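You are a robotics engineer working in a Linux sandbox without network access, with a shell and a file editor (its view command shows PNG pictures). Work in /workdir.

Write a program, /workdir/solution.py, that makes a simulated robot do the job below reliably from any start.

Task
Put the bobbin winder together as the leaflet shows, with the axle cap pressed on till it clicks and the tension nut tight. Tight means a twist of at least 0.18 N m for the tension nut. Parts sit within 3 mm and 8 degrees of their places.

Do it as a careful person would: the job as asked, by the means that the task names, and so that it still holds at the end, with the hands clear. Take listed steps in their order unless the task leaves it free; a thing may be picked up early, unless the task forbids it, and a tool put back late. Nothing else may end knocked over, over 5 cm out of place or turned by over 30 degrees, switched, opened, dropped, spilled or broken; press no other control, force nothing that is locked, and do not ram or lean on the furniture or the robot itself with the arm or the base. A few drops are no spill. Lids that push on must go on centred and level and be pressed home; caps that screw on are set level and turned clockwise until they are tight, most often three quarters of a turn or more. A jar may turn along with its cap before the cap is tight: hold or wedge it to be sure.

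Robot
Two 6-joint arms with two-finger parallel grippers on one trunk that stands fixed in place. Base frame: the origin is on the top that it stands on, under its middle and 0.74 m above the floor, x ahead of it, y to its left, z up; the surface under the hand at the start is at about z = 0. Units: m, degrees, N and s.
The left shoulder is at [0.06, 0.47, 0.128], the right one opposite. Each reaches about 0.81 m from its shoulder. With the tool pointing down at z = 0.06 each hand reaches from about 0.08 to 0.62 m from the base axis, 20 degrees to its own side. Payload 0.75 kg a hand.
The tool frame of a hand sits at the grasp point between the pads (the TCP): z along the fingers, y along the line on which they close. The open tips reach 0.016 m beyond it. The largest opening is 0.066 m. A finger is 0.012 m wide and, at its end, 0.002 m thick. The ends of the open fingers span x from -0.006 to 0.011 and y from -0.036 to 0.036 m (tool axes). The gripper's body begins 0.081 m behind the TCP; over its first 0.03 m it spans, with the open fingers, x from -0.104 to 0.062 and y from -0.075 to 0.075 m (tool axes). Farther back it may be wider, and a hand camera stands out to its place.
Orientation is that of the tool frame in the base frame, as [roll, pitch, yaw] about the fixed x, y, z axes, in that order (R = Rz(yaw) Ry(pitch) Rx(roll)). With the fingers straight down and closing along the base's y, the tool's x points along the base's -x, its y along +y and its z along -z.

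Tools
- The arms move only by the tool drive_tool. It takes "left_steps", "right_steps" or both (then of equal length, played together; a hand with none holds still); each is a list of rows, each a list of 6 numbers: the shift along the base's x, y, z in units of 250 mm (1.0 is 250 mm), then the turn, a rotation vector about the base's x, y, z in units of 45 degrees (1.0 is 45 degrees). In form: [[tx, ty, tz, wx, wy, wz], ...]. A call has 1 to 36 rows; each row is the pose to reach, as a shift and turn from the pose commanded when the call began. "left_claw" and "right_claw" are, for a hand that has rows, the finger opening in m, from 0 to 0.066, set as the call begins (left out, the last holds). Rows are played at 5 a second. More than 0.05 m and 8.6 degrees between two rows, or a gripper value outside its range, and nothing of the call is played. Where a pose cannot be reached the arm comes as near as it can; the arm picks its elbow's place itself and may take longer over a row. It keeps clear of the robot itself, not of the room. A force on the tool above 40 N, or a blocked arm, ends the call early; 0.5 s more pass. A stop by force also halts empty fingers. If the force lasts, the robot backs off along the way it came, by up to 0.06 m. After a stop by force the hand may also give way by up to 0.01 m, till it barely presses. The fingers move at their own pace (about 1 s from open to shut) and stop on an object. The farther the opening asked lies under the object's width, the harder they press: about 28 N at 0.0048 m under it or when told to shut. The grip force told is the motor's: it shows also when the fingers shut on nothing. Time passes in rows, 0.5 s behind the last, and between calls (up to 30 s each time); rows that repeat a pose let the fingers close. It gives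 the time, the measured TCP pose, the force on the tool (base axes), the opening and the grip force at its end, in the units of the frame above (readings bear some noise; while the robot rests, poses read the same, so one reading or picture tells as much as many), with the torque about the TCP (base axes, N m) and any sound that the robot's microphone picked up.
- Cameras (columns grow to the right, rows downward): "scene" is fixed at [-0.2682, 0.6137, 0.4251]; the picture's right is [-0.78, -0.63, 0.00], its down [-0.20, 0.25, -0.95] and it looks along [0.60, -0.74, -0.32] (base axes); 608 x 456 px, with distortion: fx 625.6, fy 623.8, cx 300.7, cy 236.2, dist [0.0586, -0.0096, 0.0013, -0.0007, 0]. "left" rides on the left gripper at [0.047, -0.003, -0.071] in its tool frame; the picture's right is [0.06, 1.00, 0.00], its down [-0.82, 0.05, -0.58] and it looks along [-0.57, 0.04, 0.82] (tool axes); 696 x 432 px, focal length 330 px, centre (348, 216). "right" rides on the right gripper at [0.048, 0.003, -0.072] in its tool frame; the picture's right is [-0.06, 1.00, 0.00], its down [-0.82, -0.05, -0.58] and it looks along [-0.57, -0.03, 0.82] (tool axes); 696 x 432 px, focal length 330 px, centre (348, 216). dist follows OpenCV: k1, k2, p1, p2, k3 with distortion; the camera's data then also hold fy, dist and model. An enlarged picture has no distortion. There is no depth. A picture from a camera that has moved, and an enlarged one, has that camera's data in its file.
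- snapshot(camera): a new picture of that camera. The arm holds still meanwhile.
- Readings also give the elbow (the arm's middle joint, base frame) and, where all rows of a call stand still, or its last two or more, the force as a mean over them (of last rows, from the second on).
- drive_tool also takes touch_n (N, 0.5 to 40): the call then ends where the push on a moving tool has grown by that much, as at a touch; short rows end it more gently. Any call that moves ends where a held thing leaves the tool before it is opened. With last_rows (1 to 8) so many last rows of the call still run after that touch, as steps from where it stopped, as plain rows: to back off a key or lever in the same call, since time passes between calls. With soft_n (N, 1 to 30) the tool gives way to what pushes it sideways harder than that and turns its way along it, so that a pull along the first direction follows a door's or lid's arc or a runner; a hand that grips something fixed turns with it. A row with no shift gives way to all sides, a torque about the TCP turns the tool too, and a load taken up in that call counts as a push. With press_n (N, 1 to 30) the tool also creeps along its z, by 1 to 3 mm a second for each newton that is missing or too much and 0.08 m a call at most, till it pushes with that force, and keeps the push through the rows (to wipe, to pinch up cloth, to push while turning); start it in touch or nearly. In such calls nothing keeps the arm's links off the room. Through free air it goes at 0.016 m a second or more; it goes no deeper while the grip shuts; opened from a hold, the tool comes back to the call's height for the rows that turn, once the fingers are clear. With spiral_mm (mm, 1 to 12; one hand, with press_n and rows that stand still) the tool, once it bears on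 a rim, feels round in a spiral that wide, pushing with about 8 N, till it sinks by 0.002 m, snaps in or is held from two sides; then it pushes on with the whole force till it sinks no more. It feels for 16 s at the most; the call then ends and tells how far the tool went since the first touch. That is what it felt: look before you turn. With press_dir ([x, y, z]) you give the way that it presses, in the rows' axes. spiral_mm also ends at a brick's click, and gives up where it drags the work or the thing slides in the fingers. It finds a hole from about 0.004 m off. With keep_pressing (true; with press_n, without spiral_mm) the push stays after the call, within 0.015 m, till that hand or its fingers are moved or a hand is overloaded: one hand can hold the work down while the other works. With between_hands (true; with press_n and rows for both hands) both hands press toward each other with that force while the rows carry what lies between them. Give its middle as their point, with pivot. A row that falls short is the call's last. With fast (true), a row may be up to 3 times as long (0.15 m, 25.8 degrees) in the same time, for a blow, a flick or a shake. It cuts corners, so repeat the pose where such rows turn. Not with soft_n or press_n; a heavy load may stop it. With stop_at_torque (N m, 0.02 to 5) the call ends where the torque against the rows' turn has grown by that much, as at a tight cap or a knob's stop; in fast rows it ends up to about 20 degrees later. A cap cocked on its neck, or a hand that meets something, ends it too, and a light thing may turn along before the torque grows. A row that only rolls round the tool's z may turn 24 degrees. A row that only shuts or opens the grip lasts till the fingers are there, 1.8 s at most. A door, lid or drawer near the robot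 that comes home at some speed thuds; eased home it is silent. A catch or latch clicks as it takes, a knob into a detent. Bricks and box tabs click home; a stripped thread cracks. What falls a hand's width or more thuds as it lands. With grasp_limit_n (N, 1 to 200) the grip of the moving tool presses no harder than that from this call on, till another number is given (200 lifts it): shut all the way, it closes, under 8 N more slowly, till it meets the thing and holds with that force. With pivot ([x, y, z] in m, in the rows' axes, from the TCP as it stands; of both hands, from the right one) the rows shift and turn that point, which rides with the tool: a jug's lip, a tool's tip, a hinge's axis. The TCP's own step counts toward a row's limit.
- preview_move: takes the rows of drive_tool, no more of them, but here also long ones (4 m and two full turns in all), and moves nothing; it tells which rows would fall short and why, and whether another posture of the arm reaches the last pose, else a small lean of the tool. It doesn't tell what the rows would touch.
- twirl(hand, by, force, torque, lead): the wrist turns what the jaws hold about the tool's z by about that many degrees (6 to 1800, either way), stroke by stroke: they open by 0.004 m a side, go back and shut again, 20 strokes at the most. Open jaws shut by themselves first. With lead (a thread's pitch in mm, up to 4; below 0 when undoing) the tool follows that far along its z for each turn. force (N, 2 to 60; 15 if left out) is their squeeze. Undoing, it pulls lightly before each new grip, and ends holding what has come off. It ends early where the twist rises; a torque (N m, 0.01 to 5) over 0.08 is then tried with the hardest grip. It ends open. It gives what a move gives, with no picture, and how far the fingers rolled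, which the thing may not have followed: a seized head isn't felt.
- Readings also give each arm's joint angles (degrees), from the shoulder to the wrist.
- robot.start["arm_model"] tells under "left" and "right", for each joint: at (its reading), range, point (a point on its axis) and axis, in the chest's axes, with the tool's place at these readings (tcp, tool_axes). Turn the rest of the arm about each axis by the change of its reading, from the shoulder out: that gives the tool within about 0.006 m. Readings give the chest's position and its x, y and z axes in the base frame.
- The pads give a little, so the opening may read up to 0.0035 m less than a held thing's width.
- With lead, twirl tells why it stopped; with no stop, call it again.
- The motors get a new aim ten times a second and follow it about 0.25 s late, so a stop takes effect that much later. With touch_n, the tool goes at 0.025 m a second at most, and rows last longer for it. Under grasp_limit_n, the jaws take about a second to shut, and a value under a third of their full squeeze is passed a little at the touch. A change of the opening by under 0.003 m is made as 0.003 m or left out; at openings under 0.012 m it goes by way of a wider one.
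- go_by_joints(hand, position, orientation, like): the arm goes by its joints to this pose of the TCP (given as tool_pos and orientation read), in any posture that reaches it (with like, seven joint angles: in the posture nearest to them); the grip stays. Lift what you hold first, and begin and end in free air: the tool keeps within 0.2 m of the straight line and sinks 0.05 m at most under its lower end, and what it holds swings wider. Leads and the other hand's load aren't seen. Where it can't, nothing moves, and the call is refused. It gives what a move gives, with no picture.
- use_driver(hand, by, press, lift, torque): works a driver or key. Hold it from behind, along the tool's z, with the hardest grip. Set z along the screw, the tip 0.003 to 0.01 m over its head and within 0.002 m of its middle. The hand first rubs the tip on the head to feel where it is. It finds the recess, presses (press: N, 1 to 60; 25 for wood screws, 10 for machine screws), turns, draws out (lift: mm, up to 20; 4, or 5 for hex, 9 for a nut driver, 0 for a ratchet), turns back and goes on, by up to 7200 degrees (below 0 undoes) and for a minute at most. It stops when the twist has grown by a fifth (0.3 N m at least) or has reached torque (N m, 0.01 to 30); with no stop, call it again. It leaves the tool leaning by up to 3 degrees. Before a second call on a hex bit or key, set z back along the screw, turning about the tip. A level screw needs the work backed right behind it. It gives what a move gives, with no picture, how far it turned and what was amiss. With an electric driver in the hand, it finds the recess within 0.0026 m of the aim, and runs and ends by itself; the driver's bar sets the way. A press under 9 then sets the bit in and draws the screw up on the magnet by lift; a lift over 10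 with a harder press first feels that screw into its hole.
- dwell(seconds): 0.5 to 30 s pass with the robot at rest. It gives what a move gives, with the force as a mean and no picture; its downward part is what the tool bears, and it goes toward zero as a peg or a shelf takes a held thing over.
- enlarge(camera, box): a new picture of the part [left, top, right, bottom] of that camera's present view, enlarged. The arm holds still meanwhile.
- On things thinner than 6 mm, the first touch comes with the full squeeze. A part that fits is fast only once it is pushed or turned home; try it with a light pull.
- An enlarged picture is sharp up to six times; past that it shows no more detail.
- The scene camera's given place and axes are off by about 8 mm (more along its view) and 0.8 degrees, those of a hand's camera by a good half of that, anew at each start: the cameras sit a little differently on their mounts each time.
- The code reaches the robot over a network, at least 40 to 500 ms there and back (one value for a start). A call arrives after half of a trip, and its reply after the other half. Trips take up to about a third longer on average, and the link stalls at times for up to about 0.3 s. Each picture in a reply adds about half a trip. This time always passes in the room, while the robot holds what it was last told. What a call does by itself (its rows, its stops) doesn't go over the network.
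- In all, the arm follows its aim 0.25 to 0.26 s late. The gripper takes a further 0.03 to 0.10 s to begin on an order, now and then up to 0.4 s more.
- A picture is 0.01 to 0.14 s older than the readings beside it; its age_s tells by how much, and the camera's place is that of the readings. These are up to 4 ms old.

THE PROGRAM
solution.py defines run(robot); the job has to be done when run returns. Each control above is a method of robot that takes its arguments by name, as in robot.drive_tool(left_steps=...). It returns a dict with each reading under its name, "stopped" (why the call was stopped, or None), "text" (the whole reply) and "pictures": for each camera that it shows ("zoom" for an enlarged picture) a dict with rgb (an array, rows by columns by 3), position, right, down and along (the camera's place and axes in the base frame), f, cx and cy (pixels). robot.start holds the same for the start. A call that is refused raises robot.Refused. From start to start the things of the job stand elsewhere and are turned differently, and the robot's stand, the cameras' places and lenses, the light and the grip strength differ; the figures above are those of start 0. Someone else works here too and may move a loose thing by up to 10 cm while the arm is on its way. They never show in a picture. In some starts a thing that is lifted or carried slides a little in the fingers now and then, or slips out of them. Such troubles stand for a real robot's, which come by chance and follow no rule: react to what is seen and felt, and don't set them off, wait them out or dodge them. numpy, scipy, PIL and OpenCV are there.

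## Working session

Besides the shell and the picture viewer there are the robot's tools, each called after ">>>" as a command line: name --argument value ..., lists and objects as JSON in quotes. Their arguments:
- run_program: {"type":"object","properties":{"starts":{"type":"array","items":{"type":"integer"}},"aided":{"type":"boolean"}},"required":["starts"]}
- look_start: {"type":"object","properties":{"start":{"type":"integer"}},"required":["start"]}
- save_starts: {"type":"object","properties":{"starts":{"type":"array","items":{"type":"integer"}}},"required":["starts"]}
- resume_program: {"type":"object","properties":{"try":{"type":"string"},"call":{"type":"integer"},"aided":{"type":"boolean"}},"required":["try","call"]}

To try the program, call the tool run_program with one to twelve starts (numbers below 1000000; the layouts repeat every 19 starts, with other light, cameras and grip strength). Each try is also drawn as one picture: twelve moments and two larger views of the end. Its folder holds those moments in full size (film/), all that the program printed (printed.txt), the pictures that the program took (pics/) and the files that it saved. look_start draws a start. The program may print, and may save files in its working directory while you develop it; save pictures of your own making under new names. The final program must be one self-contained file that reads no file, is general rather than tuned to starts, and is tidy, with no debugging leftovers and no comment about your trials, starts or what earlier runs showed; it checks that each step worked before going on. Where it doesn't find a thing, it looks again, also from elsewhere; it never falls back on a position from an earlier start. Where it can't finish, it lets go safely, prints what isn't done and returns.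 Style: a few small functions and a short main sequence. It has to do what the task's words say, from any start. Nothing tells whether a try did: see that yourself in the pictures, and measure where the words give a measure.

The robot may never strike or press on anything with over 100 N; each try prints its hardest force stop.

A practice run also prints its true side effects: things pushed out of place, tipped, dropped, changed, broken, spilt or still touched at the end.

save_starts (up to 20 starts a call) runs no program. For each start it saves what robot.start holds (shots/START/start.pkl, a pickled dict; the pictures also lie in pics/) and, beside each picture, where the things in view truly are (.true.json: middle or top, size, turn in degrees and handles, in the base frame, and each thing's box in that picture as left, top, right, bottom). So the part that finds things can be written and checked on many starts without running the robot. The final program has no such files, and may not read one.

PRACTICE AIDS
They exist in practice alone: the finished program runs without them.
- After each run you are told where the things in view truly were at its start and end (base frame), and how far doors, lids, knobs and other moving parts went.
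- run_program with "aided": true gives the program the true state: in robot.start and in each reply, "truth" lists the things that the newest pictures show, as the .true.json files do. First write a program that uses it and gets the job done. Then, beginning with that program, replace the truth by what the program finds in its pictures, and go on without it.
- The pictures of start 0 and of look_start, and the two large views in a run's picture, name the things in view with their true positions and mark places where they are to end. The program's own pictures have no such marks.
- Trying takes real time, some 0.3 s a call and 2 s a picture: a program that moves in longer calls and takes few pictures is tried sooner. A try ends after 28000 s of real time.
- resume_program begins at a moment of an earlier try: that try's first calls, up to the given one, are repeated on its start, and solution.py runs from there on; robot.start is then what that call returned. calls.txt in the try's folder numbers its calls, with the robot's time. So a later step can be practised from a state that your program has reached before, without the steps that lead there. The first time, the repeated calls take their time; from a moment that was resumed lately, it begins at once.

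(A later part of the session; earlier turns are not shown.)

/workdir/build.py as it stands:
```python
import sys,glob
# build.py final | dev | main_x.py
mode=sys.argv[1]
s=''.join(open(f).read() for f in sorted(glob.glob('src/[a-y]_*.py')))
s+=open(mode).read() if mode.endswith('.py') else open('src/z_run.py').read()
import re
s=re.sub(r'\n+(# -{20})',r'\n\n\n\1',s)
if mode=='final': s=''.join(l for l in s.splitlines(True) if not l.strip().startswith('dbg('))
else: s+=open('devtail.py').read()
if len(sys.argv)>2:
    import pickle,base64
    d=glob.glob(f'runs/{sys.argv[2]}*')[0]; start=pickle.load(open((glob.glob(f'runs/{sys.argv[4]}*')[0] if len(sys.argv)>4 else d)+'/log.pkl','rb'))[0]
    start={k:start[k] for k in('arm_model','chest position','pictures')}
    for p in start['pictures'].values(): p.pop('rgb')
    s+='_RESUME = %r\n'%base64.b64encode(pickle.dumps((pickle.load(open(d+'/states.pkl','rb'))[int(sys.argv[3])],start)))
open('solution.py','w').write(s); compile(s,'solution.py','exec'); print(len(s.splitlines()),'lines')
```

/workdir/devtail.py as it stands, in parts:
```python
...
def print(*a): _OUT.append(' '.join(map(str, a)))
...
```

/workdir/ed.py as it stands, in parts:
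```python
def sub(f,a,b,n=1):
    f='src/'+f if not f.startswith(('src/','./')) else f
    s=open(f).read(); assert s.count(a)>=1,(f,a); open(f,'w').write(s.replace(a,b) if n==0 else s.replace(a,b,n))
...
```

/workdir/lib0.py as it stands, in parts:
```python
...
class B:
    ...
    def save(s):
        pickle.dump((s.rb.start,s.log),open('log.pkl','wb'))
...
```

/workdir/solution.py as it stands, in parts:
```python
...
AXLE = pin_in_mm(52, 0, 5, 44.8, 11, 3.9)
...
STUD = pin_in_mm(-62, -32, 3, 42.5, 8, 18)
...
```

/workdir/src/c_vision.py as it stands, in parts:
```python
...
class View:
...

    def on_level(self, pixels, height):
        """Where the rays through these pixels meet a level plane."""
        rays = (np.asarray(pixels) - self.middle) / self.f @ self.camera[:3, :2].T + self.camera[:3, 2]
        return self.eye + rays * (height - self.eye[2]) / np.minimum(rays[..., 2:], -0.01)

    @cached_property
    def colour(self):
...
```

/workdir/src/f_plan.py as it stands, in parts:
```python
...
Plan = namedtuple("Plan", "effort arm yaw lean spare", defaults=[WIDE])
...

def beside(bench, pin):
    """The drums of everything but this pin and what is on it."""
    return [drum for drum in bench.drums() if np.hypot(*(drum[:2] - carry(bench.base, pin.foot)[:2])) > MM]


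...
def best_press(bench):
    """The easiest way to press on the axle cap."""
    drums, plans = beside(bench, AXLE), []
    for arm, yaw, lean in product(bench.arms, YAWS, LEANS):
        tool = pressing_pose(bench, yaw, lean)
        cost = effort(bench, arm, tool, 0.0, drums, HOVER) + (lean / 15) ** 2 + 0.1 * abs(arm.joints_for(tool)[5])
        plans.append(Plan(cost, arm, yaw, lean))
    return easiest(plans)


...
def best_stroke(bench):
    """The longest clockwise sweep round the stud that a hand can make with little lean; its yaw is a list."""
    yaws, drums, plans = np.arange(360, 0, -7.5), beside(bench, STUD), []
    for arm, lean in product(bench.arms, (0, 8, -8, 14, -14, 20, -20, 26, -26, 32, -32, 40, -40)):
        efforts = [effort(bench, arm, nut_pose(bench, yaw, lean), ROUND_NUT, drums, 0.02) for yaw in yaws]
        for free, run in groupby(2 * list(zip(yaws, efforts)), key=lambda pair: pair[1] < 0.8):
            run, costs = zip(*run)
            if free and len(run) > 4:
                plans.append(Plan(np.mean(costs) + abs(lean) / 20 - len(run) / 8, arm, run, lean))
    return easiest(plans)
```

```bash
cd /workdir && cat ed.py && python3 - <<'E'
from ed import *
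sub('src/c_vision.py','''    def on_level(self, pixels, height):
        """Where the rays through these pixels meet a level plane."""
        rays = (np.asarray(pixels) - self.middle) / self.f @ self.camera[:3, :2].T + self.camera[:3, 2]
        return self.eye + rays * (height - self.eye[2]) / np.minimum(rays[..., 2:], -0.01)

''','')
sub('src/f_plan.py','def beside(bench, pin):','def drums_beside(bench, pin):')
sub('src/f_plan.py','beside(bench, AXLE), []','drums_beside(bench, AXLE), []')
sub('src/f_plan.py','7.5), beside(bench, STUD), []','7.5), drums_beside(bench, STUD), []')
sub('src/f_plan.py','''        for free, run in groupby(2 * list(zip(yaws, efforts)), key=lambda pair: pair[1] < 0.8):
            run, costs = zip(*run)
            if free and len(run) > 4:
                plans.append(Plan(np.mean(costs) + abs(lean) / 20 - len(run) / 8, arm, run, lean))''','''        for free, pairs in groupby(2 * list(zip(yaws, efforts)), key=lambda pair: pair[1] < 0.8):
            sweep, costs = zip(*pairs)
            if free and len(sweep) > 4:
                plans.append(Plan(np.mean(costs) + abs(lean) / 20 - len(sweep) / 8, arm, sweep, lean))''')
E
python3 build.py final && python3 lint.py; python3 -m pyflakes solution.py 2>&1 | head; sed -n 893,916p solution.py; grep -n "dbg" solution.py
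```

```text
def sub(f,a,b,n=1):
    f='src/'+f if not f.startswith(('src/','./')) else f
    s=open(f).read(); assert s.count(a)>=1,(f,a); open(f,'w').write(s.replace(a,b) if n==0 else s.replace(a,b,n))
def cut(f,start,end,new):
    f='src/'+f if not f.startswith(('src/','./')) else f
    s=open(f).read(); i=s.index(start); j=s.index(end,i) if end else len(s); open(f,'w').write(s[:i]+new+s[j:])
1771 lines
unused top ['run']
Part unused methods []
View unused methods []
Trouble unused methods []
Chain unused methods []
Arm unused methods []
Bench unused methods []
attrs only stored set()
board_outline unused {'eye'}
fit_fingers unused {'eye'}
169 [(20, 'calibrate'), (21, 'identify'), (21, 'nearest_edges'), (21, 'place_on_pin'), (23, 'screw_down'), (25, 'slip_on'), (28, 'fit'), (28, 'take')]
python3.13: No module named pyflakes
        """Whether a click has been heard since a part was last taken."""
        return any(arm.clicked for arm in self.arms)

    def drums(self, without=None):
        drums = ROBOT + self.pegs
        for pin in PINS:
            x, y, z = carry(self.base, pin.foot)
            drums += [(x, y, pin.radius, z, z + pin.top), (x, y, pin.collar, z, z + pin.seat)]
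        return drums + drums_of(self.places(), without)

    def level(self, points):
        """The height of the table, the board or the plate under the points."""
        on_board = (abs(carry(inverse(self.board), points))[..., :2] < BOARD[:2] / 2).all(-1)
        return np.where(beside_plate(self.base, points) < 0, PLATE_TOP, on_board * BOARD[2])

    def clearance(self, tool, gap, drums):
        """How far the hand keeps from these drums, the table, the plate, the leaflet and things beside the board."""
        points, (x, y, radius, _, top) = carry(tool, hand_points(round(gap, 3))), np.transpose(drums)[..., None]
        to_drums = np.maximum(np.hypot(points[:, 0] - x, points[:, 1] - y) - radius, points[:, 2] - top)
        high = points[points[:, 2] > carry(tool, TIP)[2] + 0.015]
        to_plate = (abs(carry(inverse(self.base), points) + PLATE[2] * Z) - PLATE * [0.5, 0.5, 1]).max(1)
        ahead, beside, up = carry(inverse(self.board), high).T
        to_leaflet = np.maximum(BOARD[0] / 2 + LEAFLET_GAP + LEAFLET_SLOPE * up - ahead, abs(beside) - LEAFLET_SIDE)
        to_clutter = np.maximum(BOARD[1] / 2 + 0.09 - abs(beside), up - 0.12)
```

>>> run_program --starts '[144,145,146,147,148,149,150,151,152,153,154,155]'

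```text
start 144: the program ran to its end; ended at 947 s after 499 calls; force stops 0; side effects: none; picture: runs/041_start144/film.png
truly, at the start (base frame, m): winder base middle [0.242, 0.028, 0.042], turned -90.0 degrees; crank wheel middle [0.342, -0.187, 0.027], turned -56.0 degrees; tyred spindle middle [0.089, -0.215, 0.027], turned 106.0 degrees; brass bobbin middle [0.172, -0.142, 0.02], turned -90.0 degrees; tension disc middle [0.242, 0.278, 0.016], turned -90.0 degrees; tension disc middle [0.242, 0.208, 0.016], turned -90.0 degrees; spool felt middle [0.317, 0.278, 0.017], turned -90.0 degrees; thread spool middle [0.356, 0.106, 0.034], turned -110.0 degrees; axle cap middle [0.104, -0.328, 0.008], turned 105.0 degrees; tension nut middle [0.266, 0.352, 0.008], turned 102.0 degrees; bobbin winder board middle [0.242, 0.028, 0.009], turned -90.0 degrees; bobbin winder leaflet middle [0.526, 0.05, 0.133], turned -91.0 degrees; blue toddler t-shirt middle [0.289, -0.456, 0.032], its own corners (two of the hem, then the upper outer ends) [[0.368, -0.452, 0.001], [0.296, -0.46, 0.001], [0.24, -0.358, 0.001], [0.344, -0.533, 0.001]], the middle of its top edge [0.205, -0.433, 0.005], 20% lying open
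truly, at the end (base frame, m): winder base middle [0.243, 0.03, 0.042], turned -91.0 degrees; crank wheel middle [0.242, -0.022, 0.051], turned -93.0 degrees; tyred spindle middle [0.244, 0.036, 0.051], turned 104.0 degrees; brass bobbin middle [0.243, 0.036, 0.062], turned 147.0 degrees; tension disc middle [0.213, 0.092, 0.05], turned -67.0 degrees; tension disc middle [0.212, 0.092, 0.046], turned -112.0 degrees; spool felt middle [0.277, 0.107, 0.029], turned 179.0 degrees; thread spool middle [0.277, 0.108, 0.059], turned -111.0 degrees; axle cap middle [0.242, -0.022, 0.07], turned -57.0 degrees; tension nut middle [0.213, 0.092, 0.059], turned 76.0 degrees; blue toddler t-shirt middle [0.289, -0.456, 0.032], its own corners (two of the hem, then the upper outer ends) [[0.368, -0.452, 0.001], [0.296, -0.46, 0.001], [0.24, -0.358, 0.001], [0.344, -0.533, 0.001]], the middle of its top edge [0.205, -0.433, 0.005], 20% lying open; bobbin winder leaflet middle [0.526, 0.05, 0.133], turned -91.0 degrees; bobbin winder board middle [0.242, 0.027, 0.009], turned -90.0 degrees
The bobbin winder is put together.

start 145: the program ran to its end; ended at 829 s after 519 calls; force stops 0; side effects: none; picture: runs/041_start145/film.png
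truly, at the start (base frame, m): winder base middle [0.311, 0.035, 0.042], turned 164.0 degrees; crank wheel middle [0.431, -0.25, 0.027], turned 161.0 degrees; tyred spindle middle [0.227, -0.25, 0.027], turned 162.0 degrees; brass bobbin middle [0.272, -0.192, 0.02], turned -90.0 degrees; tension disc middle [0.342, 0.228, 0.016], turned -90.0 degrees; tension disc middle [0.342, 0.158, 0.016], turned -90.0 degrees; spool felt middle [0.417, 0.228, 0.017], turned -90.0 degrees; thread spool middle [0.48, 0.106, 0.034], turned -169.0 degrees; axle cap middle [0.102, -0.049, 0.008], turned -178.0 degrees; tension nut middle [0.288, 0.27, 0.014], turned 64.0 degrees; bobbin winder board middle [0.342, -0.022, 0.009], turned -90.0 degrees; bobbin winder leaflet middle [0.622, -0.022, 0.133], turned -90.0 degrees; blue toddler t-shirt middle [0.389, -0.506, 0.032], its own corners (two of the hem, then the upper outer ends) [[0.468, -0.501, 0.001], [0.396, -0.51, 0.001], [0.34, -0.408, 0.001], [0.444, -0.583, 0.001]], the middle of its top edge [0.305, -0.483, 0.005], 20% lying open
truly, at the end (base frame, m): winder base middle [0.311, 0.036, 0.042], turned 165.0 degrees; crank wheel middle [0.261, 0.049, 0.051], turned 162.0 degrees; tyred spindle middle [0.317, 0.035, 0.051], turned 44.0 degrees; brass bobbin middle [0.317, 0.035, 0.062], turned 65.0 degrees; tension disc middle [0.38, 0.051, 0.046], turned 167.0 degrees; tension disc middle [0.38, 0.051, 0.05], turned 166.0 degrees; spool felt middle [0.379, -0.015, 0.029], turned 33.0 degrees; thread spool middle [0.379, -0.015, 0.059], turned 143.0 degrees; axle cap middle [0.261, 0.049, 0.069], turned 153.0 degrees; tension nut middle [0.379, 0.051, 0.059], turned -61.0 degrees; blue toddler t-shirt middle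 [0.389, -0.506, 0.032], its own corners (two of the hem, then the upper outer ends) [[0.468, -0.501, 0.001], [0.396, -0.51, 0.001], [0.34, -0.408, 0.001], [0.444, -0.583, 0.001]], the middle of its top edge [0.305, -0.483, 0.005], 20% lying open; bobbin winder board middle [0.343, -0.023, 0.009], turned -90.0 degrees
The bobbin winder is put together.

start 146: the program ran to its end; ended at 768 s after 518 calls; force stops 0; side effects: none; picture: runs/041_start146/film.png
truly, at the start (base frame, m): winder base middle [0.232, -0.002, 0.042], turned 179.0 degrees; crank wheel middle [0.362, -0.236, 0.027], turned 143.0 degrees; tyred spindle middle [0.146, -0.187, 0.027], turned -166.0 degrees; brass bobbin middle [0.222, -0.192, 0.02], turned -90.0 degrees; tension disc middle [0.292, 0.228, 0.016], turned -90.0 degrees; tension disc middle [0.292, 0.158, 0.016], turned -90.0 degrees; spool felt middle [0.367, 0.228, 0.017], turned -90.0 degrees; thread spool middle [0.399, 0.047, 0.034], turned -63.0 degrees; axle cap middle [0.041, -0.154, 0.008], turned 153.0 degrees; tension nut middle [0.213, 0.099, 0.014], turned -1.0 degrees; bobbin winder board middle [0.292, -0.022, 0.009], turned -90.0 degrees; bobbin winder leaflet middle [0.58, -0.01, 0.133], turned -89.0 degrees
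truly, at the end (base frame, m): winder base middle [0.232, -0.002, 0.042], turned 180.0 degrees; crank wheel middle [0.18, -0.002, 0.051], turned -180.0 degrees; tyred spindle middle [0.238, -0.002, 0.051], turned -135.0 degrees; brass bobbin middle [0.238, -0.001, 0.062], turned -81.0 degrees; tension disc middle [0.294, 0.03, 0.05], turned -178.0 degrees; tension disc middle [0.294, 0.03, 0.046], turned -167.0 degrees; spool felt middle [0.31, -0.034, 0.029], turned -119.0 degrees; thread spool middle [0.309, -0.034, 0.059], turned -98.0 degrees; axle cap middle [0.18, -0.002, 0.07], turned -176.0 degrees; tension nut middle [0.294, 0.03, 0.059], turned -79.0 degrees; blue toddler t-shirt middle [0.339, -0.506, 0.032], its own corners (two of the hem, then the upper outer ends) [[0.418, -0.501, 0.001], [0.346, -0.51, 0.001], [0.29, -0.408, 0.001], [0.394, -0.583, 0.001]], the middle of its top edge [0.255, -0.483, 0.005], 20% lying open; bobbin winder board middle [0.292, -0.023, 0.009], turned -90.0 degrees
The bobbin winder is put together.

start 147: the program ran to its end; ended at 912 s after 611 calls; force stops 0; side effects: none; picture: runs/041_start147/film.png
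truly, at the start (base frame, m): winder base middle [0.415, 0.042, 0.042], turned 83.0 degrees; crank wheel middle [0.412, -0.183, 0.027], turned -131.0 degrees; tyred spindle middle [0.161, -0.105, 0.021], turned 116.0 degrees; brass bobbin middle [0.272, -0.142, 0.02], turned -90.0 degrees; tension disc middle [0.342, 0.278, 0.016], turned -90.0 degrees; tension disc middle [0.342, 0.208, 0.016], turned -90.0 degrees; spool felt middle [0.417, 0.278, 0.017], turned -90.0 degrees; thread spool middle [0.298, 0.135, 0.034], turned -21.0 degrees; axle cap middle [0.25, -0.016, 0.014], turned -143.0 degrees; tension nut middle [0.243, 0.097, 0.014], turned -53.0 degrees; bobbin winder board middle [0.342, 0.028, 0.009], turned -90.0 degrees; bobbin winder leaflet middle [0.622, 0.028, 0.133], turned -90.0 degrees; blue toddler t-shirt middle [0.389, -0.456, 0.032], its own corners (two of the hem, then the upper outer ends) [[0.468, -0.451, 0.001], [0.396, -0.46, 0.001], [0.34, -0.358, 0.001], [0.444, -0.533, 0.001]], the middle of its top edge [0.305, -0.433, 0.005], 20% lying open
truly, at the end (base frame, m): winder base middle [0.414, 0.042, 0.042], turned 82.0 degrees; crank wheel middle [0.422, 0.093, 0.051], turned 83.0 degrees; tyred spindle middle [0.412, 0.036, 0.051], turned -72.0 degrees; brass bobbin middle [0.413, 0.037, 0.062], turned 24.0 degrees; tension disc middle [0.436, -0.024, 0.05], turned 40.0 degrees; tension disc middle [0.436, -0.024, 0.046], turned -119.0 degrees; spool felt middle [0.371, -0.031, 0.029], turned 100.0 degrees; thread spool middle [0.371, -0.03, 0.059], turned 134.0 degrees; axle cap middle [0.421, 0.093, 0.069], turned -150.0 degrees; tension nut middle [0.436, -0.024, 0.059], turned -88.0 degrees; blue toddler t-shirt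 middle [0.389, -0.456, 0.032], its own corners (two of the hem, then the upper outer ends) [[0.468, -0.451, 0.001], [0.396, -0.46, 0.001], [0.34, -0.358, 0.001], [0.444, -0.533, 0.001]], the middle of its top edge [0.305, -0.433, 0.005], 20% lying open; bobbin winder board middle [0.343, 0.029, 0.009], turned -90.0 degrees
The bobbin winder is put together.

start 148: the program ran to its end; ended at 775 s after 525 calls; force stops 0; side effects: none; picture: runs/041_start148/film.png
truly, at the start (base frame, m): winder base middle [0.258, 0.064, 0.042], turned 168.0 degrees; crank wheel middle [0.32, -0.171, 0.027], turned 11.0 degrees; tyred spindle middle [0.141, -0.088, 0.027], turned 145.0 degrees; brass bobbin middle [0.219, -0.148, 0.02], turned -89.0 degrees; tension disc middle [0.281, 0.273, 0.016], turned -89.0 degrees; tension disc middle [0.283, 0.203, 0.016], turned -89.0 degrees; spool felt middle [0.356, 0.275, 0.017], turned -89.0 degrees; thread spool middle [0.413, 0.049, 0.034], turned -24.0 degrees; axle cap middle [0.195, -0.255, 0.014], turned 159.0 degrees; tension nut middle [0.445, 0.299, 0.014], turned 172.0 degrees; bobbin winder board middle [0.286, 0.024, 0.009], turned -89.0 degrees; bobbin winder leaflet middle [0.581, -0.037, 0.133], turned -89.0 degrees
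truly, at the end (base frame, m): winder base middle [0.258, 0.064, 0.042], turned 168.0 degrees; crank wheel middle [0.207, 0.075, 0.051], turned 167.0 degrees; tyred spindle middle [0.264, 0.063, 0.051], turned 74.0 degrees; brass bobbin middle [0.264, 0.063, 0.062], turned 62.0 degrees; tension disc middle [0.325, 0.084, 0.05], turned -69.0 degrees; spool felt middle [0.327, 0.017, 0.029], turned -148.0 degrees; thread spool middle [0.328, 0.018, 0.059], turned -25.0 degrees; axle cap middle [0.207, 0.075, 0.069], turned 59.0 degrees; tension nut middle [0.325, 0.083, 0.059], turned 128.0 degrees; blue toddler t-shirt middle [0.339, -0.456, 0.032], its own corners (two of the hem, then the upper outer ends) [[0.418, -0.452, 0.001], [0.346, -0.46, 0.001], [0.29, -0.358, 0.001], [0.394, -0.533, 0.001]], the middle of its top edge [0.255, -0.433, 0.005], 20% lying open; bobbin winder board middle [0.286, 0.024, 0.009], turned -89.0 degrees
The bobbin winder is put together.

start 149: the program ran to its end; ended at 930 s after 551 calls; force stops 0; side effects: none; picture: runs/041_start149/film.png
truly, at the start (base frame, m): winder base middle [0.284, -0.018, 0.042], turned 4.0 degrees; crank wheel middle [0.295, -0.21, 0.027], turned -177.0 degrees; tyred spindle middle [0.127, 0.024, 0.027], turned -47.0 degrees; brass bobbin middle [0.172, -0.192, 0.02], turned -90.0 degrees; tension disc middle [0.242, 0.228, 0.016], turned -90.0 degrees; tension disc middle [0.242, 0.158, 0.016], turned -90.0 degrees; spool felt middle [0.317, 0.228, 0.017], turned -90.0 degrees; thread spool middle [0.173, 0.155, 0.034], turned 108.0 degrees; axle cap middle [0.126, -0.287, 0.014], turned -155.0 degrees; tension nut middle [0.385, 0.307, 0.008], turned -35.0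 degrees; bobbin winder leaflet middle [0.522, -0.022, 0.133], turned -90.0 degrees; bobbin winder board middle [0.242, -0.022, 0.009], turned -90.0 degrees; blue toddler t-shirt middle [0.289, -0.506, 0.032], its own corners (two of the hem, then the upper outer ends) [[0.368, -0.502, 0.001], [0.296, -0.51, 0.001], [0.24, -0.408, 0.001], [0.344, -0.583, 0.001]], the middle of its top edge [0.205, -0.483, 0.005], 20% lying open
truly, at the end (base frame, m): winder base middle [0.284, -0.019, 0.042], turned 5.0 degrees; crank wheel middle [0.336, -0.014, 0.051], turned 4.0 degrees; tyred spindle middle [0.278, -0.019, 0.051], turned 23.0 degrees; brass bobbin middle [0.278, -0.019, 0.062], turned -87.0 degrees; tension disc middle [0.225, -0.055, 0.05], turned -54.0 degrees; tension disc middle [0.225, -0.056, 0.046], turned -56.0 degrees; spool felt middle [0.204, 0.007, 0.029], turned -85.0 degrees; thread spool middle [0.203, 0.006, 0.059], turned 130.0 degrees; axle cap middle [0.335, -0.014, 0.069], turned 0.0 degrees; tension nut middle [0.225, -0.056, 0.059], turned 165.0 degrees; blue toddler t-shirt middle [0.289, -0.506, 0.032], its own corners (two of the hem, then the upper outer ends) [[0.368, -0.502, 0.001], [0.296, -0.51, 0.001], [0.24, -0.408, 0.001], [0.344, -0.583, 0.001]], the middle of its top edge [0.205, -0.483, 0.005], 20% lying open; bobbin winder board middle [0.242, -0.021, 0.009], turned -90.0 degrees; bobbin winder leaflet middle [0.522, -0.022, 0.133], turned -90.0 degrees
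the crank wheel is not in the fingers as it was; trying again
The bobbin winder is put together.

start 150: the program ran to its end; ended at 817 s after 508 calls; force stops 0; side effects: none; picture: runs/041_start150/film.png
truly, at the start (base frame, m): winder base middle [0.292, -0.072, 0.042], turned -90.0 degrees; crank wheel middle [0.363, -0.245, 0.027], turned 94.0 degrees; tyred spindle middle [0.195, -0.085, 0.027], turned -158.0 degrees; brass bobbin middle [0.222, -0.242, 0.02], turned -90.0 degrees; tension disc middle [0.292, 0.178, 0.016], turned -90.0 degrees; tension disc middle [0.292, 0.108, 0.016], turned -90.0 degrees; spool felt middle [0.367, 0.178, 0.017], turned -90.0 degrees; thread spool middle [0.419, -0.048, 0.034], turned 59.0 degrees; axle cap middle [0.196, -0.042, 0.014], turned -9.0 degrees; tension nut middle [0.269, 0.225, 0.014], turned -98.0 degrees; bobbin winder board middle [0.292, -0.072, 0.009], turned -90.0 degrees; bobbin winder leaflet middle [0.579, -0.096, 0.133], turned -89.0 degrees
truly, at the end (base frame, m): winder base middle [0.292, -0.073, 0.042], turned -90.0 degrees; crank wheel middle [0.292, -0.125, 0.051], turned -90.0 degrees; tyred spindle middle [0.293, -0.067, 0.051], turned -174.0 degrees; brass bobbin middle [0.292, -0.067, 0.062], turned -158.0 degrees; tension disc middle [0.261, -0.011, 0.046], turned -101.0 degrees; tension disc middle [0.261, -0.011, 0.05], turned -118.0 degrees; spool felt middle [0.325, 0.005, 0.029], turned -171.0 degrees; thread spool middle [0.324, 0.005, 0.059], turned -12.0 degrees; axle cap middle [0.292, -0.125, 0.069], turned 110.0 degrees; tension nut middle [0.26, -0.011, 0.059], turned -117.0 degrees; blue toddler t-shirt middle [0.339, -0.556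, 0.032], its own corners (two of the hem, then the upper outer ends) [[0.418, -0.551, 0.001], [0.346, -0.56, 0.001], [0.29, -0.458, 0.001], [0.394, -0.633, 0.001]], the middle of its top edge [0.255, -0.533, 0.005], 20% lying open; bobbin winder board middle [0.292, -0.073, 0.009], turned -90.0 degrees; bobbin winder leaflet middle [0.579, -0.096, 0.133], turned -89.0 degrees
The bobbin winder is put together.

start 151: the program ran to its end; ended at 732 s after 481 calls; force stops 0; side effects: none; picture: runs/041_start151/film.png
truly, at the start (base frame, m): winder base middle [0.292, 0.028, 0.042], turned -90.0 degrees; crank wheel middle [0.364, -0.164, 0.027], turned 74.0 degrees; tyred spindle middle [0.236, -0.212, 0.027], turned 105.0 degrees; brass bobbin middle [0.222, -0.142, 0.02], turned -90.0 degrees; tension disc middle [0.292, 0.278, 0.016], turned -90.0 degrees; tension disc middle [0.292, 0.208, 0.016], turned -90.0 degrees; spool felt middle [0.367, 0.278, 0.017], turned -90.0 degrees; thread spool middle [0.417, 0.156, 0.034], turned 148.0 degrees; axle cap middle [0.109, -0.104, 0.008], turned 63.0 degrees; tension nut middle [0.14, 0.142, 0.014], turned 7.0 degrees; bobbin winder board middle [0.292, 0.028, 0.009], turned -90.0 degrees; bobbin winder leaflet middle [0.576, 0.034, 0.133], turned -89.0 degrees; blue toddler t-shirt middle [0.339, -0.456, 0.032], its own corners (two of the hem, then the upper outer ends) [[0.418, -0.451, 0.001], [0.346, -0.46, 0.001], [0.29, -0.358, 0.001], [0.394, -0.533, 0.001]], the middle of its top edge [0.255, -0.433, 0.005], 20% lying open
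truly, at the end (base frame, m): winder base middle [0.292, 0.028, 0.042], turned -90.0 degrees; crank wheel middle [0.292, -0.024, 0.051], turned -90.0 degrees; tyred spindle middle [0.292, 0.034, 0.051], turned -124.0 degrees; brass bobbin middle [0.292, 0.034, 0.062], turned -173.0 degrees; tension disc middle [0.259, 0.09, 0.046], turned -73.0 degrees; tension disc middle [0.26, 0.09, 0.05], turned -80.0 degrees; spool felt middle [0.323, 0.106, 0.029], turned 150.0 degrees; thread spool middle [0.324, 0.107, 0.059], turned 73.0 degrees; axle cap middle [0.292, -0.024, 0.069], turned -177.0 degrees; tension nut middle [0.26, 0.09, 0.059], turned -10.0 degrees; blue toddler t-shirt middle [0.339, -0.456, 0.032], its own corners (two of the hem, then the upper outer ends) [[0.418, -0.451, 0.001], [0.346, -0.46, 0.001], [0.29, -0.358, 0.001], [0.394, -0.533, 0.001]], the middle of its top edge [0.255, -0.433, 0.005], 20% lying open; bobbin winder board middle [0.292, 0.028, 0.009], turned -90.0 degrees
The bobbin winder is put together.

start 152: the program ran to its end; ended at 849 s after 524 calls; force stops 0; side effects: none; picture: runs/041_start152/film.png
truly, at the start (base frame, m): winder base middle [0.233, -0.012, 0.042], turned 132.0 degrees; crank wheel middle [0.364, -0.224, 0.027], turned -129.0 degrees; tyred spindle middle [0.268, -0.295, 0.027], turned 55.0 degrees; brass bobbin middle [0.219, -0.2, 0.02], turned -89.0 degrees; tension disc middle [0.28, 0.221, 0.016], turned -89.0 degrees; tension disc middle [0.281, 0.151, 0.016], turned -89.0 degrees; spool felt middle [0.355, 0.223, 0.017], turned -89.0 degrees; thread spool middle [0.401, 0.022, 0.034], turned -130.0 degrees; axle cap middle [0.129, -0.238, 0.014], turned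 19.0 degrees; tension nut middle [0.388, 0.303, 0.008], turned 83.0 degrees; bobbin winder board middle [0.285, -0.029, 0.009], turned -89.0 degrees; bobbin winder leaflet middle [0.578, -0.042, 0.133], turned -88.0 degrees; blue toddler t-shirt middle [0.339, -0.506, 0.032], its own corners (two of the hem, then the upper outer ends) [[0.418, -0.501, 0.001], [0.346, -0.51, 0.001], [0.29, -0.408, 0.001], [0.394, -0.583, 0.001]], the middle of its top edge [0.255, -0.483, 0.005], 20% lying open
truly, at the end (base frame, m): winder base middle [0.232, -0.013, 0.042], turned 131.0 degrees; crank wheel middle [0.198, 0.026, 0.051], turned 126.0 degrees; tyred spindle middle [0.236, -0.017, 0.051], turned 54.0 degrees; brass bobbin middle [0.235, -0.017, 0.062], turned -103.0 degrees; tension disc middle [0.297, -0.039, 0.05], turned -73.0 degrees; tension disc middle [0.296, -0.038, 0.046], turned 153.0 degrees; spool felt middle [0.26, -0.092, 0.029], turned 30.0 degrees; thread spool middle [0.259, -0.092, 0.059], turned -173.0 degrees; axle cap middle [0.198, 0.026, 0.069], turned -59.0 degrees; tension nut middle [0.297, -0.038, 0.059], turned -46.0 degrees; blue toddler t-shirt middle [0.339, -0.506, 0.032], its own corners (two of the hem, then the upper outer ends) [[0.418, -0.501, 0.001], [0.346, -0.51, 0.001], [0.29, -0.408, 0.001], [0.394, -0.583, 0.001]], the middle of its top edge [0.255, -0.483, 0.005], 20% lying open; bobbin winder board middle [0.285, -0.028, 0.009], turned -89.0 degrees
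The bobbin winder is put together.

start 153: the program ran to its end; ended at 1075 s after 590 calls; force stops 0; side effects: none; picture: runs/041_start153/film.png
truly, at the start (base frame, m): winder base middle [0.242, -0.022, 0.042], turned -90.0 degrees; crank wheel middle [0.359, -0.246, 0.027], turned 90.0 degrees; tyred spindle middle [0.145, -0.077, 0.027], turned 100.0 degrees; brass bobbin middle [0.172, -0.192, 0.02], turned -90.0 degrees; tension disc middle [0.242, 0.228, 0.016], turned -90.0 degrees; tension disc middle [0.242, 0.158, 0.016], turned -90.0 degrees; spool felt middle [0.317, 0.228, 0.017], turned -90.0 degrees; thread spool middle [0.347, -0.081, 0.034], turned 79.0 degrees; axle cap middle [0.045, -0.09, 0.008], turned 33.0 degrees; tension nut middle [0.062, 0.077, 0.008], turned -168.0 degrees; bobbin winder board middle [0.242, -0.022, 0.009], turned -90.0 degrees; bobbin winder leaflet middle [0.524, -0.022, 0.133], turned -89.0 degrees
truly, at the end (base frame, m): winder base middle [0.243, -0.021, 0.042], turned -91.0 degrees; crank wheel middle [0.242, -0.074, 0.051], turned -92.0 degrees; tyred spindle middle [0.243, -0.016, 0.051], turned 132.0 degrees; brass bobbin middle [0.243, -0.016, 0.062], turned -83.0 degrees; tension disc middle [0.211, 0.041, 0.05], turned -91.0 degrees; tension disc middle [0.212, 0.041, 0.046], turned -80.0 degrees; spool felt middle [0.276, 0.056, 0.029], turned -179.0 degrees; thread spool middle [0.276, 0.056, 0.059], turned -53.0 degrees; axle cap middle [0.242, -0.073, 0.069], turned -37.0 degrees; tension nut middle [0.211, 0.041, 0.059], turned 159.0 degrees; blue toddler t-shirt middle [0.289, -0.506, 0.032], its own corners (two of the hem, then the upper outer ends)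 [[0.368, -0.502, 0.001], [0.296, -0.51, 0.001], [0.24, -0.408, 0.001], [0.344, -0.583, 0.001]], the middle of its top edge [0.205, -0.483, 0.005], 20% lying open; bobbin winder board middle [0.242, -0.023, 0.009], turned -90.0 degrees; bobbin winder leaflet middle [0.524, -0.022, 0.133], turned -89.0 degrees
the crank wheel is not where it was; trying again
The bobbin winder is put together.

start 154: the program ran to its end; ended at 888 s after 538 calls; force stops 0; side effects: none; picture: runs/041_start154/film.png
truly, at the start (base frame, m): winder base middle [0.283, -0.104, 0.042], turned -179.0 degrees; crank wheel middle [0.287, -0.232, 0.027], turned -90.0 degrees; tyred spindle middle [0.136, -0.029, 0.027], turned 124.0 degrees; brass bobbin middle [0.172, -0.192, 0.02], turned -90.0 degrees; tension disc middle [0.242, 0.228, 0.016], turned -90.0 degrees; tension disc middle [0.242, 0.158, 0.016], turned -90.0 degrees; spool felt middle [0.317, 0.228, 0.017], turned -90.0 degrees; thread spool middle [0.329, 0.084, 0.034], turned 60.0 degrees; axle cap middle [0.107, -0.347, 0.008], turned 93.0 degrees; tension nut middle [0.112, 0.108, 0.014], turned -122.0 degrees; bobbin winder board middle [0.242, -0.022, 0.009], turned -90.0 degrees; bobbin winder leaflet middle [0.523, 0.038, 0.133], turned -91.0 degrees; blue toddler t-shirt middle [0.289, -0.506, 0.032], its own corners (two of the hem, then the upper outer ends) [[0.368, -0.502, 0.001], [0.296, -0.51, 0.001], [0.24, -0.408, 0.001], [0.344, -0.583, 0.001]], the middle of its top edge [0.205, -0.483, 0.005], 20% lying open
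truly, at the end (base frame, m): winder base middle [0.283, -0.103, 0.042], turned -179.0 degrees; crank wheel middle [0.231, -0.104, 0.051], turned 179.0 degrees; tyred spindle middle [0.29, -0.103, 0.051], turned 81.0 degrees; brass bobbin middle [0.29, -0.103, 0.062], turned -107.0 degrees; tension disc middle [0.344, -0.071, 0.05], turned 81.0 degrees; tension disc middle [0.344, -0.071, 0.046], turned -88.0 degrees; spool felt middle [0.362, -0.134, 0.029], turned -43.0 degrees; thread spool middle [0.362, -0.134, 0.059], turned 46.0 degrees; axle cap middle [0.231, -0.104, 0.07], turned 65.0 degrees; tension nut middle [0.345, -0.07, 0.059], turned -48.0 degrees; blue toddler t-shirt middle [0.289, -0.506, 0.032], its own corners (two of the hem, then the upper outer ends) [[0.368, -0.502, 0.001], [0.296, -0.51, 0.001], [0.24, -0.408, 0.001], [0.344, -0.583, 0.001]], the middle of its top edge [0.205, -0.483, 0.005], 20% lying open; bobbin winder leaflet middle [0.523, 0.038, 0.133], turned -91.0 degrees; bobbin winder board middle [0.242, -0.021, 0.009], turned -90.0 degrees
the left hand cannot reach its place; trying again
the spool felt lies badly in the fingers; trying again
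The bobbin winder is put together.

start 155: the program ran to its end; ended at 897 s after 574 calls; force stops 0; side effects: none; picture: runs/041_start155/film.png
truly, at the start (base frame, m): winder base middle [0.292, -0.022, 0.042], turned -90.0 degrees; crank wheel middle [0.372, -0.238, 0.027], turned -110.0 degrees; tyred spindle middle [0.183, -0.088, 0.027], turned -105.0 degrees; brass bobbin middle [0.222, -0.192, 0.02], turned -90.0 degrees; tension disc middle [0.292, 0.228, 0.016], turned -90.0 degrees; tension disc middle [0.292, 0.158, 0.016], turned -90.0 degrees; spool felt middle [0.367, 0.228, 0.017], turned -90.0 degrees; thread spool middle [0.426, 0.203, 0.034], turned 70.0 degrees; axle cap middle [0.197, -0.011, 0.014], turned -30.0 degrees; tension nut middle [0.153, 0.124, 0.014], turned -60.0 degrees; bobbin winder board middle [0.292, -0.022, 0.009], turned -90.0 degrees; bobbin winder leaflet middle [0.577, -0.017, 0.133], turned -92.0 degrees
truly, at the end (base frame, m): winder base middle [0.292, -0.021, 0.042], turned -91.0 degrees; crank wheel middle [0.291, -0.072, 0.051], turned -107.0 degrees; tyred spindle middle [0.292, -0.015, 0.051], turned -149.0 degrees; brass bobbin middle [0.292, -0.015, 0.062], turned -69.0 degrees; tension disc middle [0.26, 0.041, 0.046], turned 161.0 degrees; tension disc middle [0.26, 0.042, 0.05], turned 168.0 degrees; spool felt middle [0.324, 0.057, 0.029], turned -30.0 degrees; thread spool middle [0.325, 0.057, 0.059], turned 116.0 degrees; axle cap middle [0.291, -0.073, 0.069], turned 60.0 degrees; tension nut middle [0.26, 0.042, 0.059], turned -113.0 degrees; blue toddler t-shirt middle [0.339, -0.506, 0.032], its own corners (two of the hem, then the upper outer ends)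 [[0.418, -0.502, 0.001], [0.346, -0.51, 0.001], [0.29, -0.408, 0.001], [0.394, -0.583, 0.001]], the middle of its top edge [0.255, -0.483, 0.005], 20% lying open; bobbin winder board middle [0.292, -0.023, 0.009], turned -90.0 degrees
the left arm was stopped: stopped in row 6 (left hand): the held thing left the tool; the commanded pose is now the measured one; trying again
The bobbin winder is put together.
```

View /workdir/runs/041_start155/film.png

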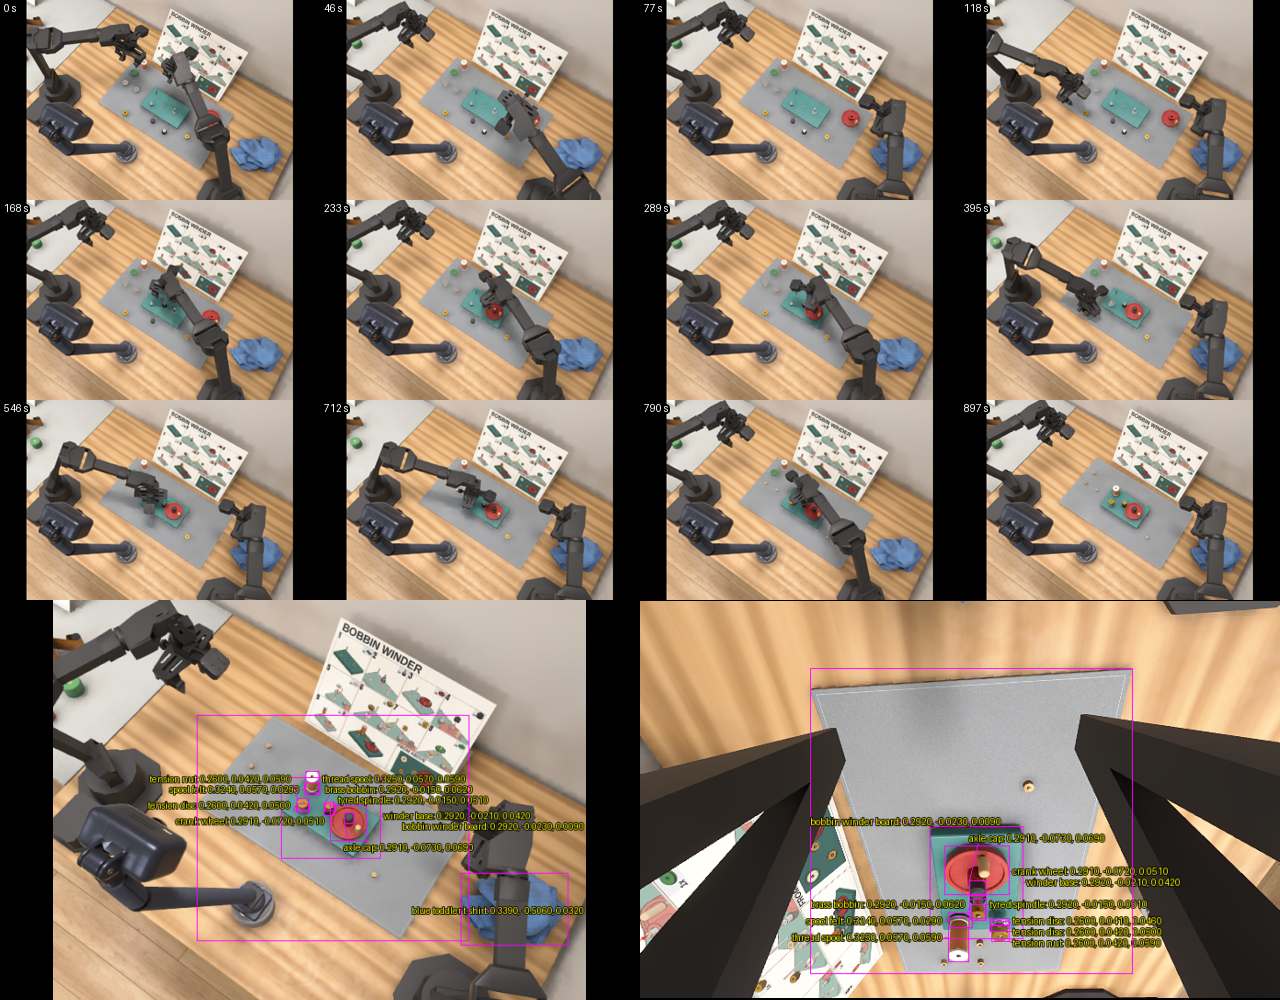

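```bash
cd /workdir && ls runs/041_start155 runs/041_start155/film; ls runs/041_start155/pics | wc -l; head -c 1500 runs/041_start155/calls.txt; echo; grep -n "left the tool" runs/041_start155/calls.txt | cut -c1-300; cat calls.py
```

```text
runs/041_start155:
calls.txt
film
film.png
pics
printed.txt
solution.py

runs/041_start155/film:
00_0s.png
01_46s.png
02_77s.png
03_118s.png
04_168s.png
05_233s.png
06_289s.png
07_395s.png
08_546s.png
09_712s.png
10_790s.png
11_897s.png
252
1 4.8 s drive_tool
2 11.4 s drive_tool
3 12.9 s drive_tool
4 13.1 s snapshot
5 14.8 s drive_tool
6 15.0 s snapshot
7 17.3 s drive_tool
8 17.5 s snapshot
9 19.2 s drive_tool
10 19.4 s snapshot
11 25.8 s drive_tool
12 25.9 s snapshot
13 31.0 s drive_tool
14 31.1 s snapshot
15 35.2 s drive_tool
16 35.4 s snapshot
17 39.5 s drive_tool
18 44.0 s drive_tool
19 44.1 s snapshot
20 45.9 s drive_tool
21 46.1 s snapshot
22 48.4 s drive_tool
23 48.6 s snapshot
24 50.3 s drive_tool
25 50.5 s snapshot
26 53.8 s drive_tool
27 54.0 s snapshot
28 58.3 s drive_tool
29 58.4 s snapshot
30 62.7 s drive_tool
31 62.9 s snapshot
32 67.6 s drive_tool
33 70.5 s drive_tool
34 70.7 s enlarge
35 73.7 s drive_tool
36 77.3 s drive_tool
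37 80.9 s drive_tool
38 81.1 s enlarge
39 84.0 s drive_tool
40 87.4 s drive_tool
41 90.3 s drive_tool
42 90.5 s enlarge
43 96.4 s drive_tool
44 99.4 s drive_tool
45 102.8 s drive_tool
46 102.9 s enlarge
47 105.7 s drive_tool
48 108.0 s drive_tool
49 108.2 s enlarge
50 110.9 s drive_tool
51 112.6 s drive_tool
52 112.7 s enlarge
53 115.6 s drive_tool
54 117.9 s drive_tool
55 118.1 s enlarge
56 124.6 s drive_tool
57 126.7 s drive_tool
58 126.9 s enlarge
59 130.1 s drive_tool
60 133.8 s drive_tool
61 136.4 s drive_tool
62 136.6 s enlarge
63 138.6 s drive_tool
64 142.2 s drive_tool
65 142.3 s enlarge
66 144.2 s drive_tool
67 144.3 s enlarge
68 145.5 s drive_tool
69 146.4 s drive_tool
70 147.8 s drive_tool
71 149.7 s drive_tool
72 149.9 s enlarge
73 153.7 s drive_tool
74 153.9 s s
from dev import *
import sys
st,log,tr=load(sys.argv[1]); want=sys.argv[4:] 
for i in range(int(sys.argv[2]),int(sys.argv[3])+1):
    n,k,r=log[i-1]
    T=[(t['name'].split()[-1],F(np.array(t['centre'])*1e3,0).split(),t['yaw'],t['tilt']) for t in r.get('truth',[]) if t['name'].split()[-1] in want]
    T=' '.join('%s %s y%d t%d'%(a,','.join(b),c,d) for a,b,c,d in T)
    if n=='drive_tool':
        h='left' if 'left_steps' in k else 'right'; rows=np.array(k[h+'_steps'])
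        print(i,h[0],len(rows),*(' '.join(x.split()) for x in (F(rows[-1,:3]*250),'|',F(rows[-1,3:]*45),'| p',F(np.array(r[h+'_tool_pos'])*1e3),'| j',F(np.array(r[h+'_joint angles'])[JOINTS]),'| F',F(r[h+'_ft_force'],0))),'T',r[h+'_wrist_torque'][2],'g',r[h+'_finger_gap'],T)
    else: print(i,n,T)
```

```bash
cd /workdir && ls runs/041_start155/pics | head -20; ls runs/041_start155/pics/*.png | wc -l; cat runs/041_start155/printed.txt; python3 - <<'E'
import glob,json,os
fs=sorted(glob.glob('runs/041_start155/pics/*.png'))
print([os.path.basename(f)[:-4] for f in fs])
print(open(fs[40][:-4]+'.json').read()[:900])
E
```

```text
000_left.json
000_left.png
000_right.json
000_right.png
000_scene.json
000_scene.png
005_left.json
005_left.png
007_left.json
007_left.png
010_left.json
010_left.png
012_left.json
012_left.png
015_left.json
015_left.png
018_left.json
018_left.png
020_left.json
020_left.png
126
the left arm was stopped: stopped in row 6 (left hand): the held thing left the tool; the commanded pose is now the measured one; trying again
The bobbin winder is put together.
['000_left', '000_right', '000_scene', '005_left', '007_left', '010_left', '012_left', '015_left', '018_left', '020_left', '024_right', '027_right', '029_right', '031_right', '034_right', '036_right', '039_right', '043_zoom', '048_zoom', '054_zoom', '060_zoom', '063_zoom', '067_zoom', '071_zoom', '075_zoom', '080_zoom', '084_zoom', '086_zoom', '092_zoom', '094_right', '095_zoom', '096_zoom', '098_zoom', '109_zoom', '115_zoom', '118_zoom', '123_zoom', '126_right', '127_zoom', '129_right', '130_zoom', '132_zoom', '134_zoom', '147_zoom', '150_right', '151_zoom', '163_zoom', '167_right', '168_zoom', '182_zoom', '189_zoom', '191_zoom', '196_zoom', '198_right', '199_zoom', '200_zoom', '203_zoom', '214_zoom',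 '218_right', '219_zoom', '232_zoom', '236_zoom', '238_zoom', '243_zoom', '245_left', '246_zoom', '247_zoom', '249_zoom', '263_zoom', '269_zoom', '271_zoom', '276_zoom', '278_left', '279_zoom', '281_zoom', '283_zoom', '297_zoom', '300_zoom', '302_zoom', '313_left', '315_left', '317_left', '320_left', '323_right', '325_right', '327_right', '329_right', '334_zoom', '337_zoom', '339_zoom', '343_zoom', '345_left', '346_zoom', '347_zoom', '350_zoom', '363_zoom', '366_left', '367_zoom', '520_zoom', '525_right', '526_zoom', '528_zoom', '531_zoom', '533_zoom', '537_zoom', '539_right', '540_zoom', '542_zoom', '544_zoom', '558_zoom', '562_zoom', '564_zoom', '568_zoom', '570_left', '571_zoom', '573_zoom', '575_zoom', '589_zoom', '596_zoom', '598_zoom', '605_zoom', '607_left', '608_zoom', '610_zoom', '613_zoom', '626_zoom']
{"position": [0.2977, -0.2058, 0.2539], "right": [-0.9962, 0.0346, 0.0809], "down": [0.0754, 0.81, 0.5816], "along": [-0.0453, 0.5854, -0.8095], "f": 811.8, "cx": 319.7, "cy": 283.6, "age_s": 0.034}
```

```bash
cd /workdir && python3 - <<'E'
from PIL import Image, ImageDraw
names="147_zoom 151_zoom 163_zoom 168_zoom 182_zoom 199_zoom 214_zoom 219_zoom 232_zoom 246_zoom 279_zoom 302_zoom 346_zoom 367_zoom 526_zoom 540_zoom 558_zoom 571_zoom 608_zoom 626_zoom".split()
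W,H=348,216
im=Image.new('RGB',(W*4,H*5))
for i,n in enumerate(names):
    p=Image.open(f'runs/041_start155/pics/{n}.png').resize((W,H)); ImageDraw.Draw(p).text((3,3),n,fill='yellow'); im.paste(p,(W*(i%4),H*(i//4)))
im.save('m155.png')
E
```

```text
(no output)
```

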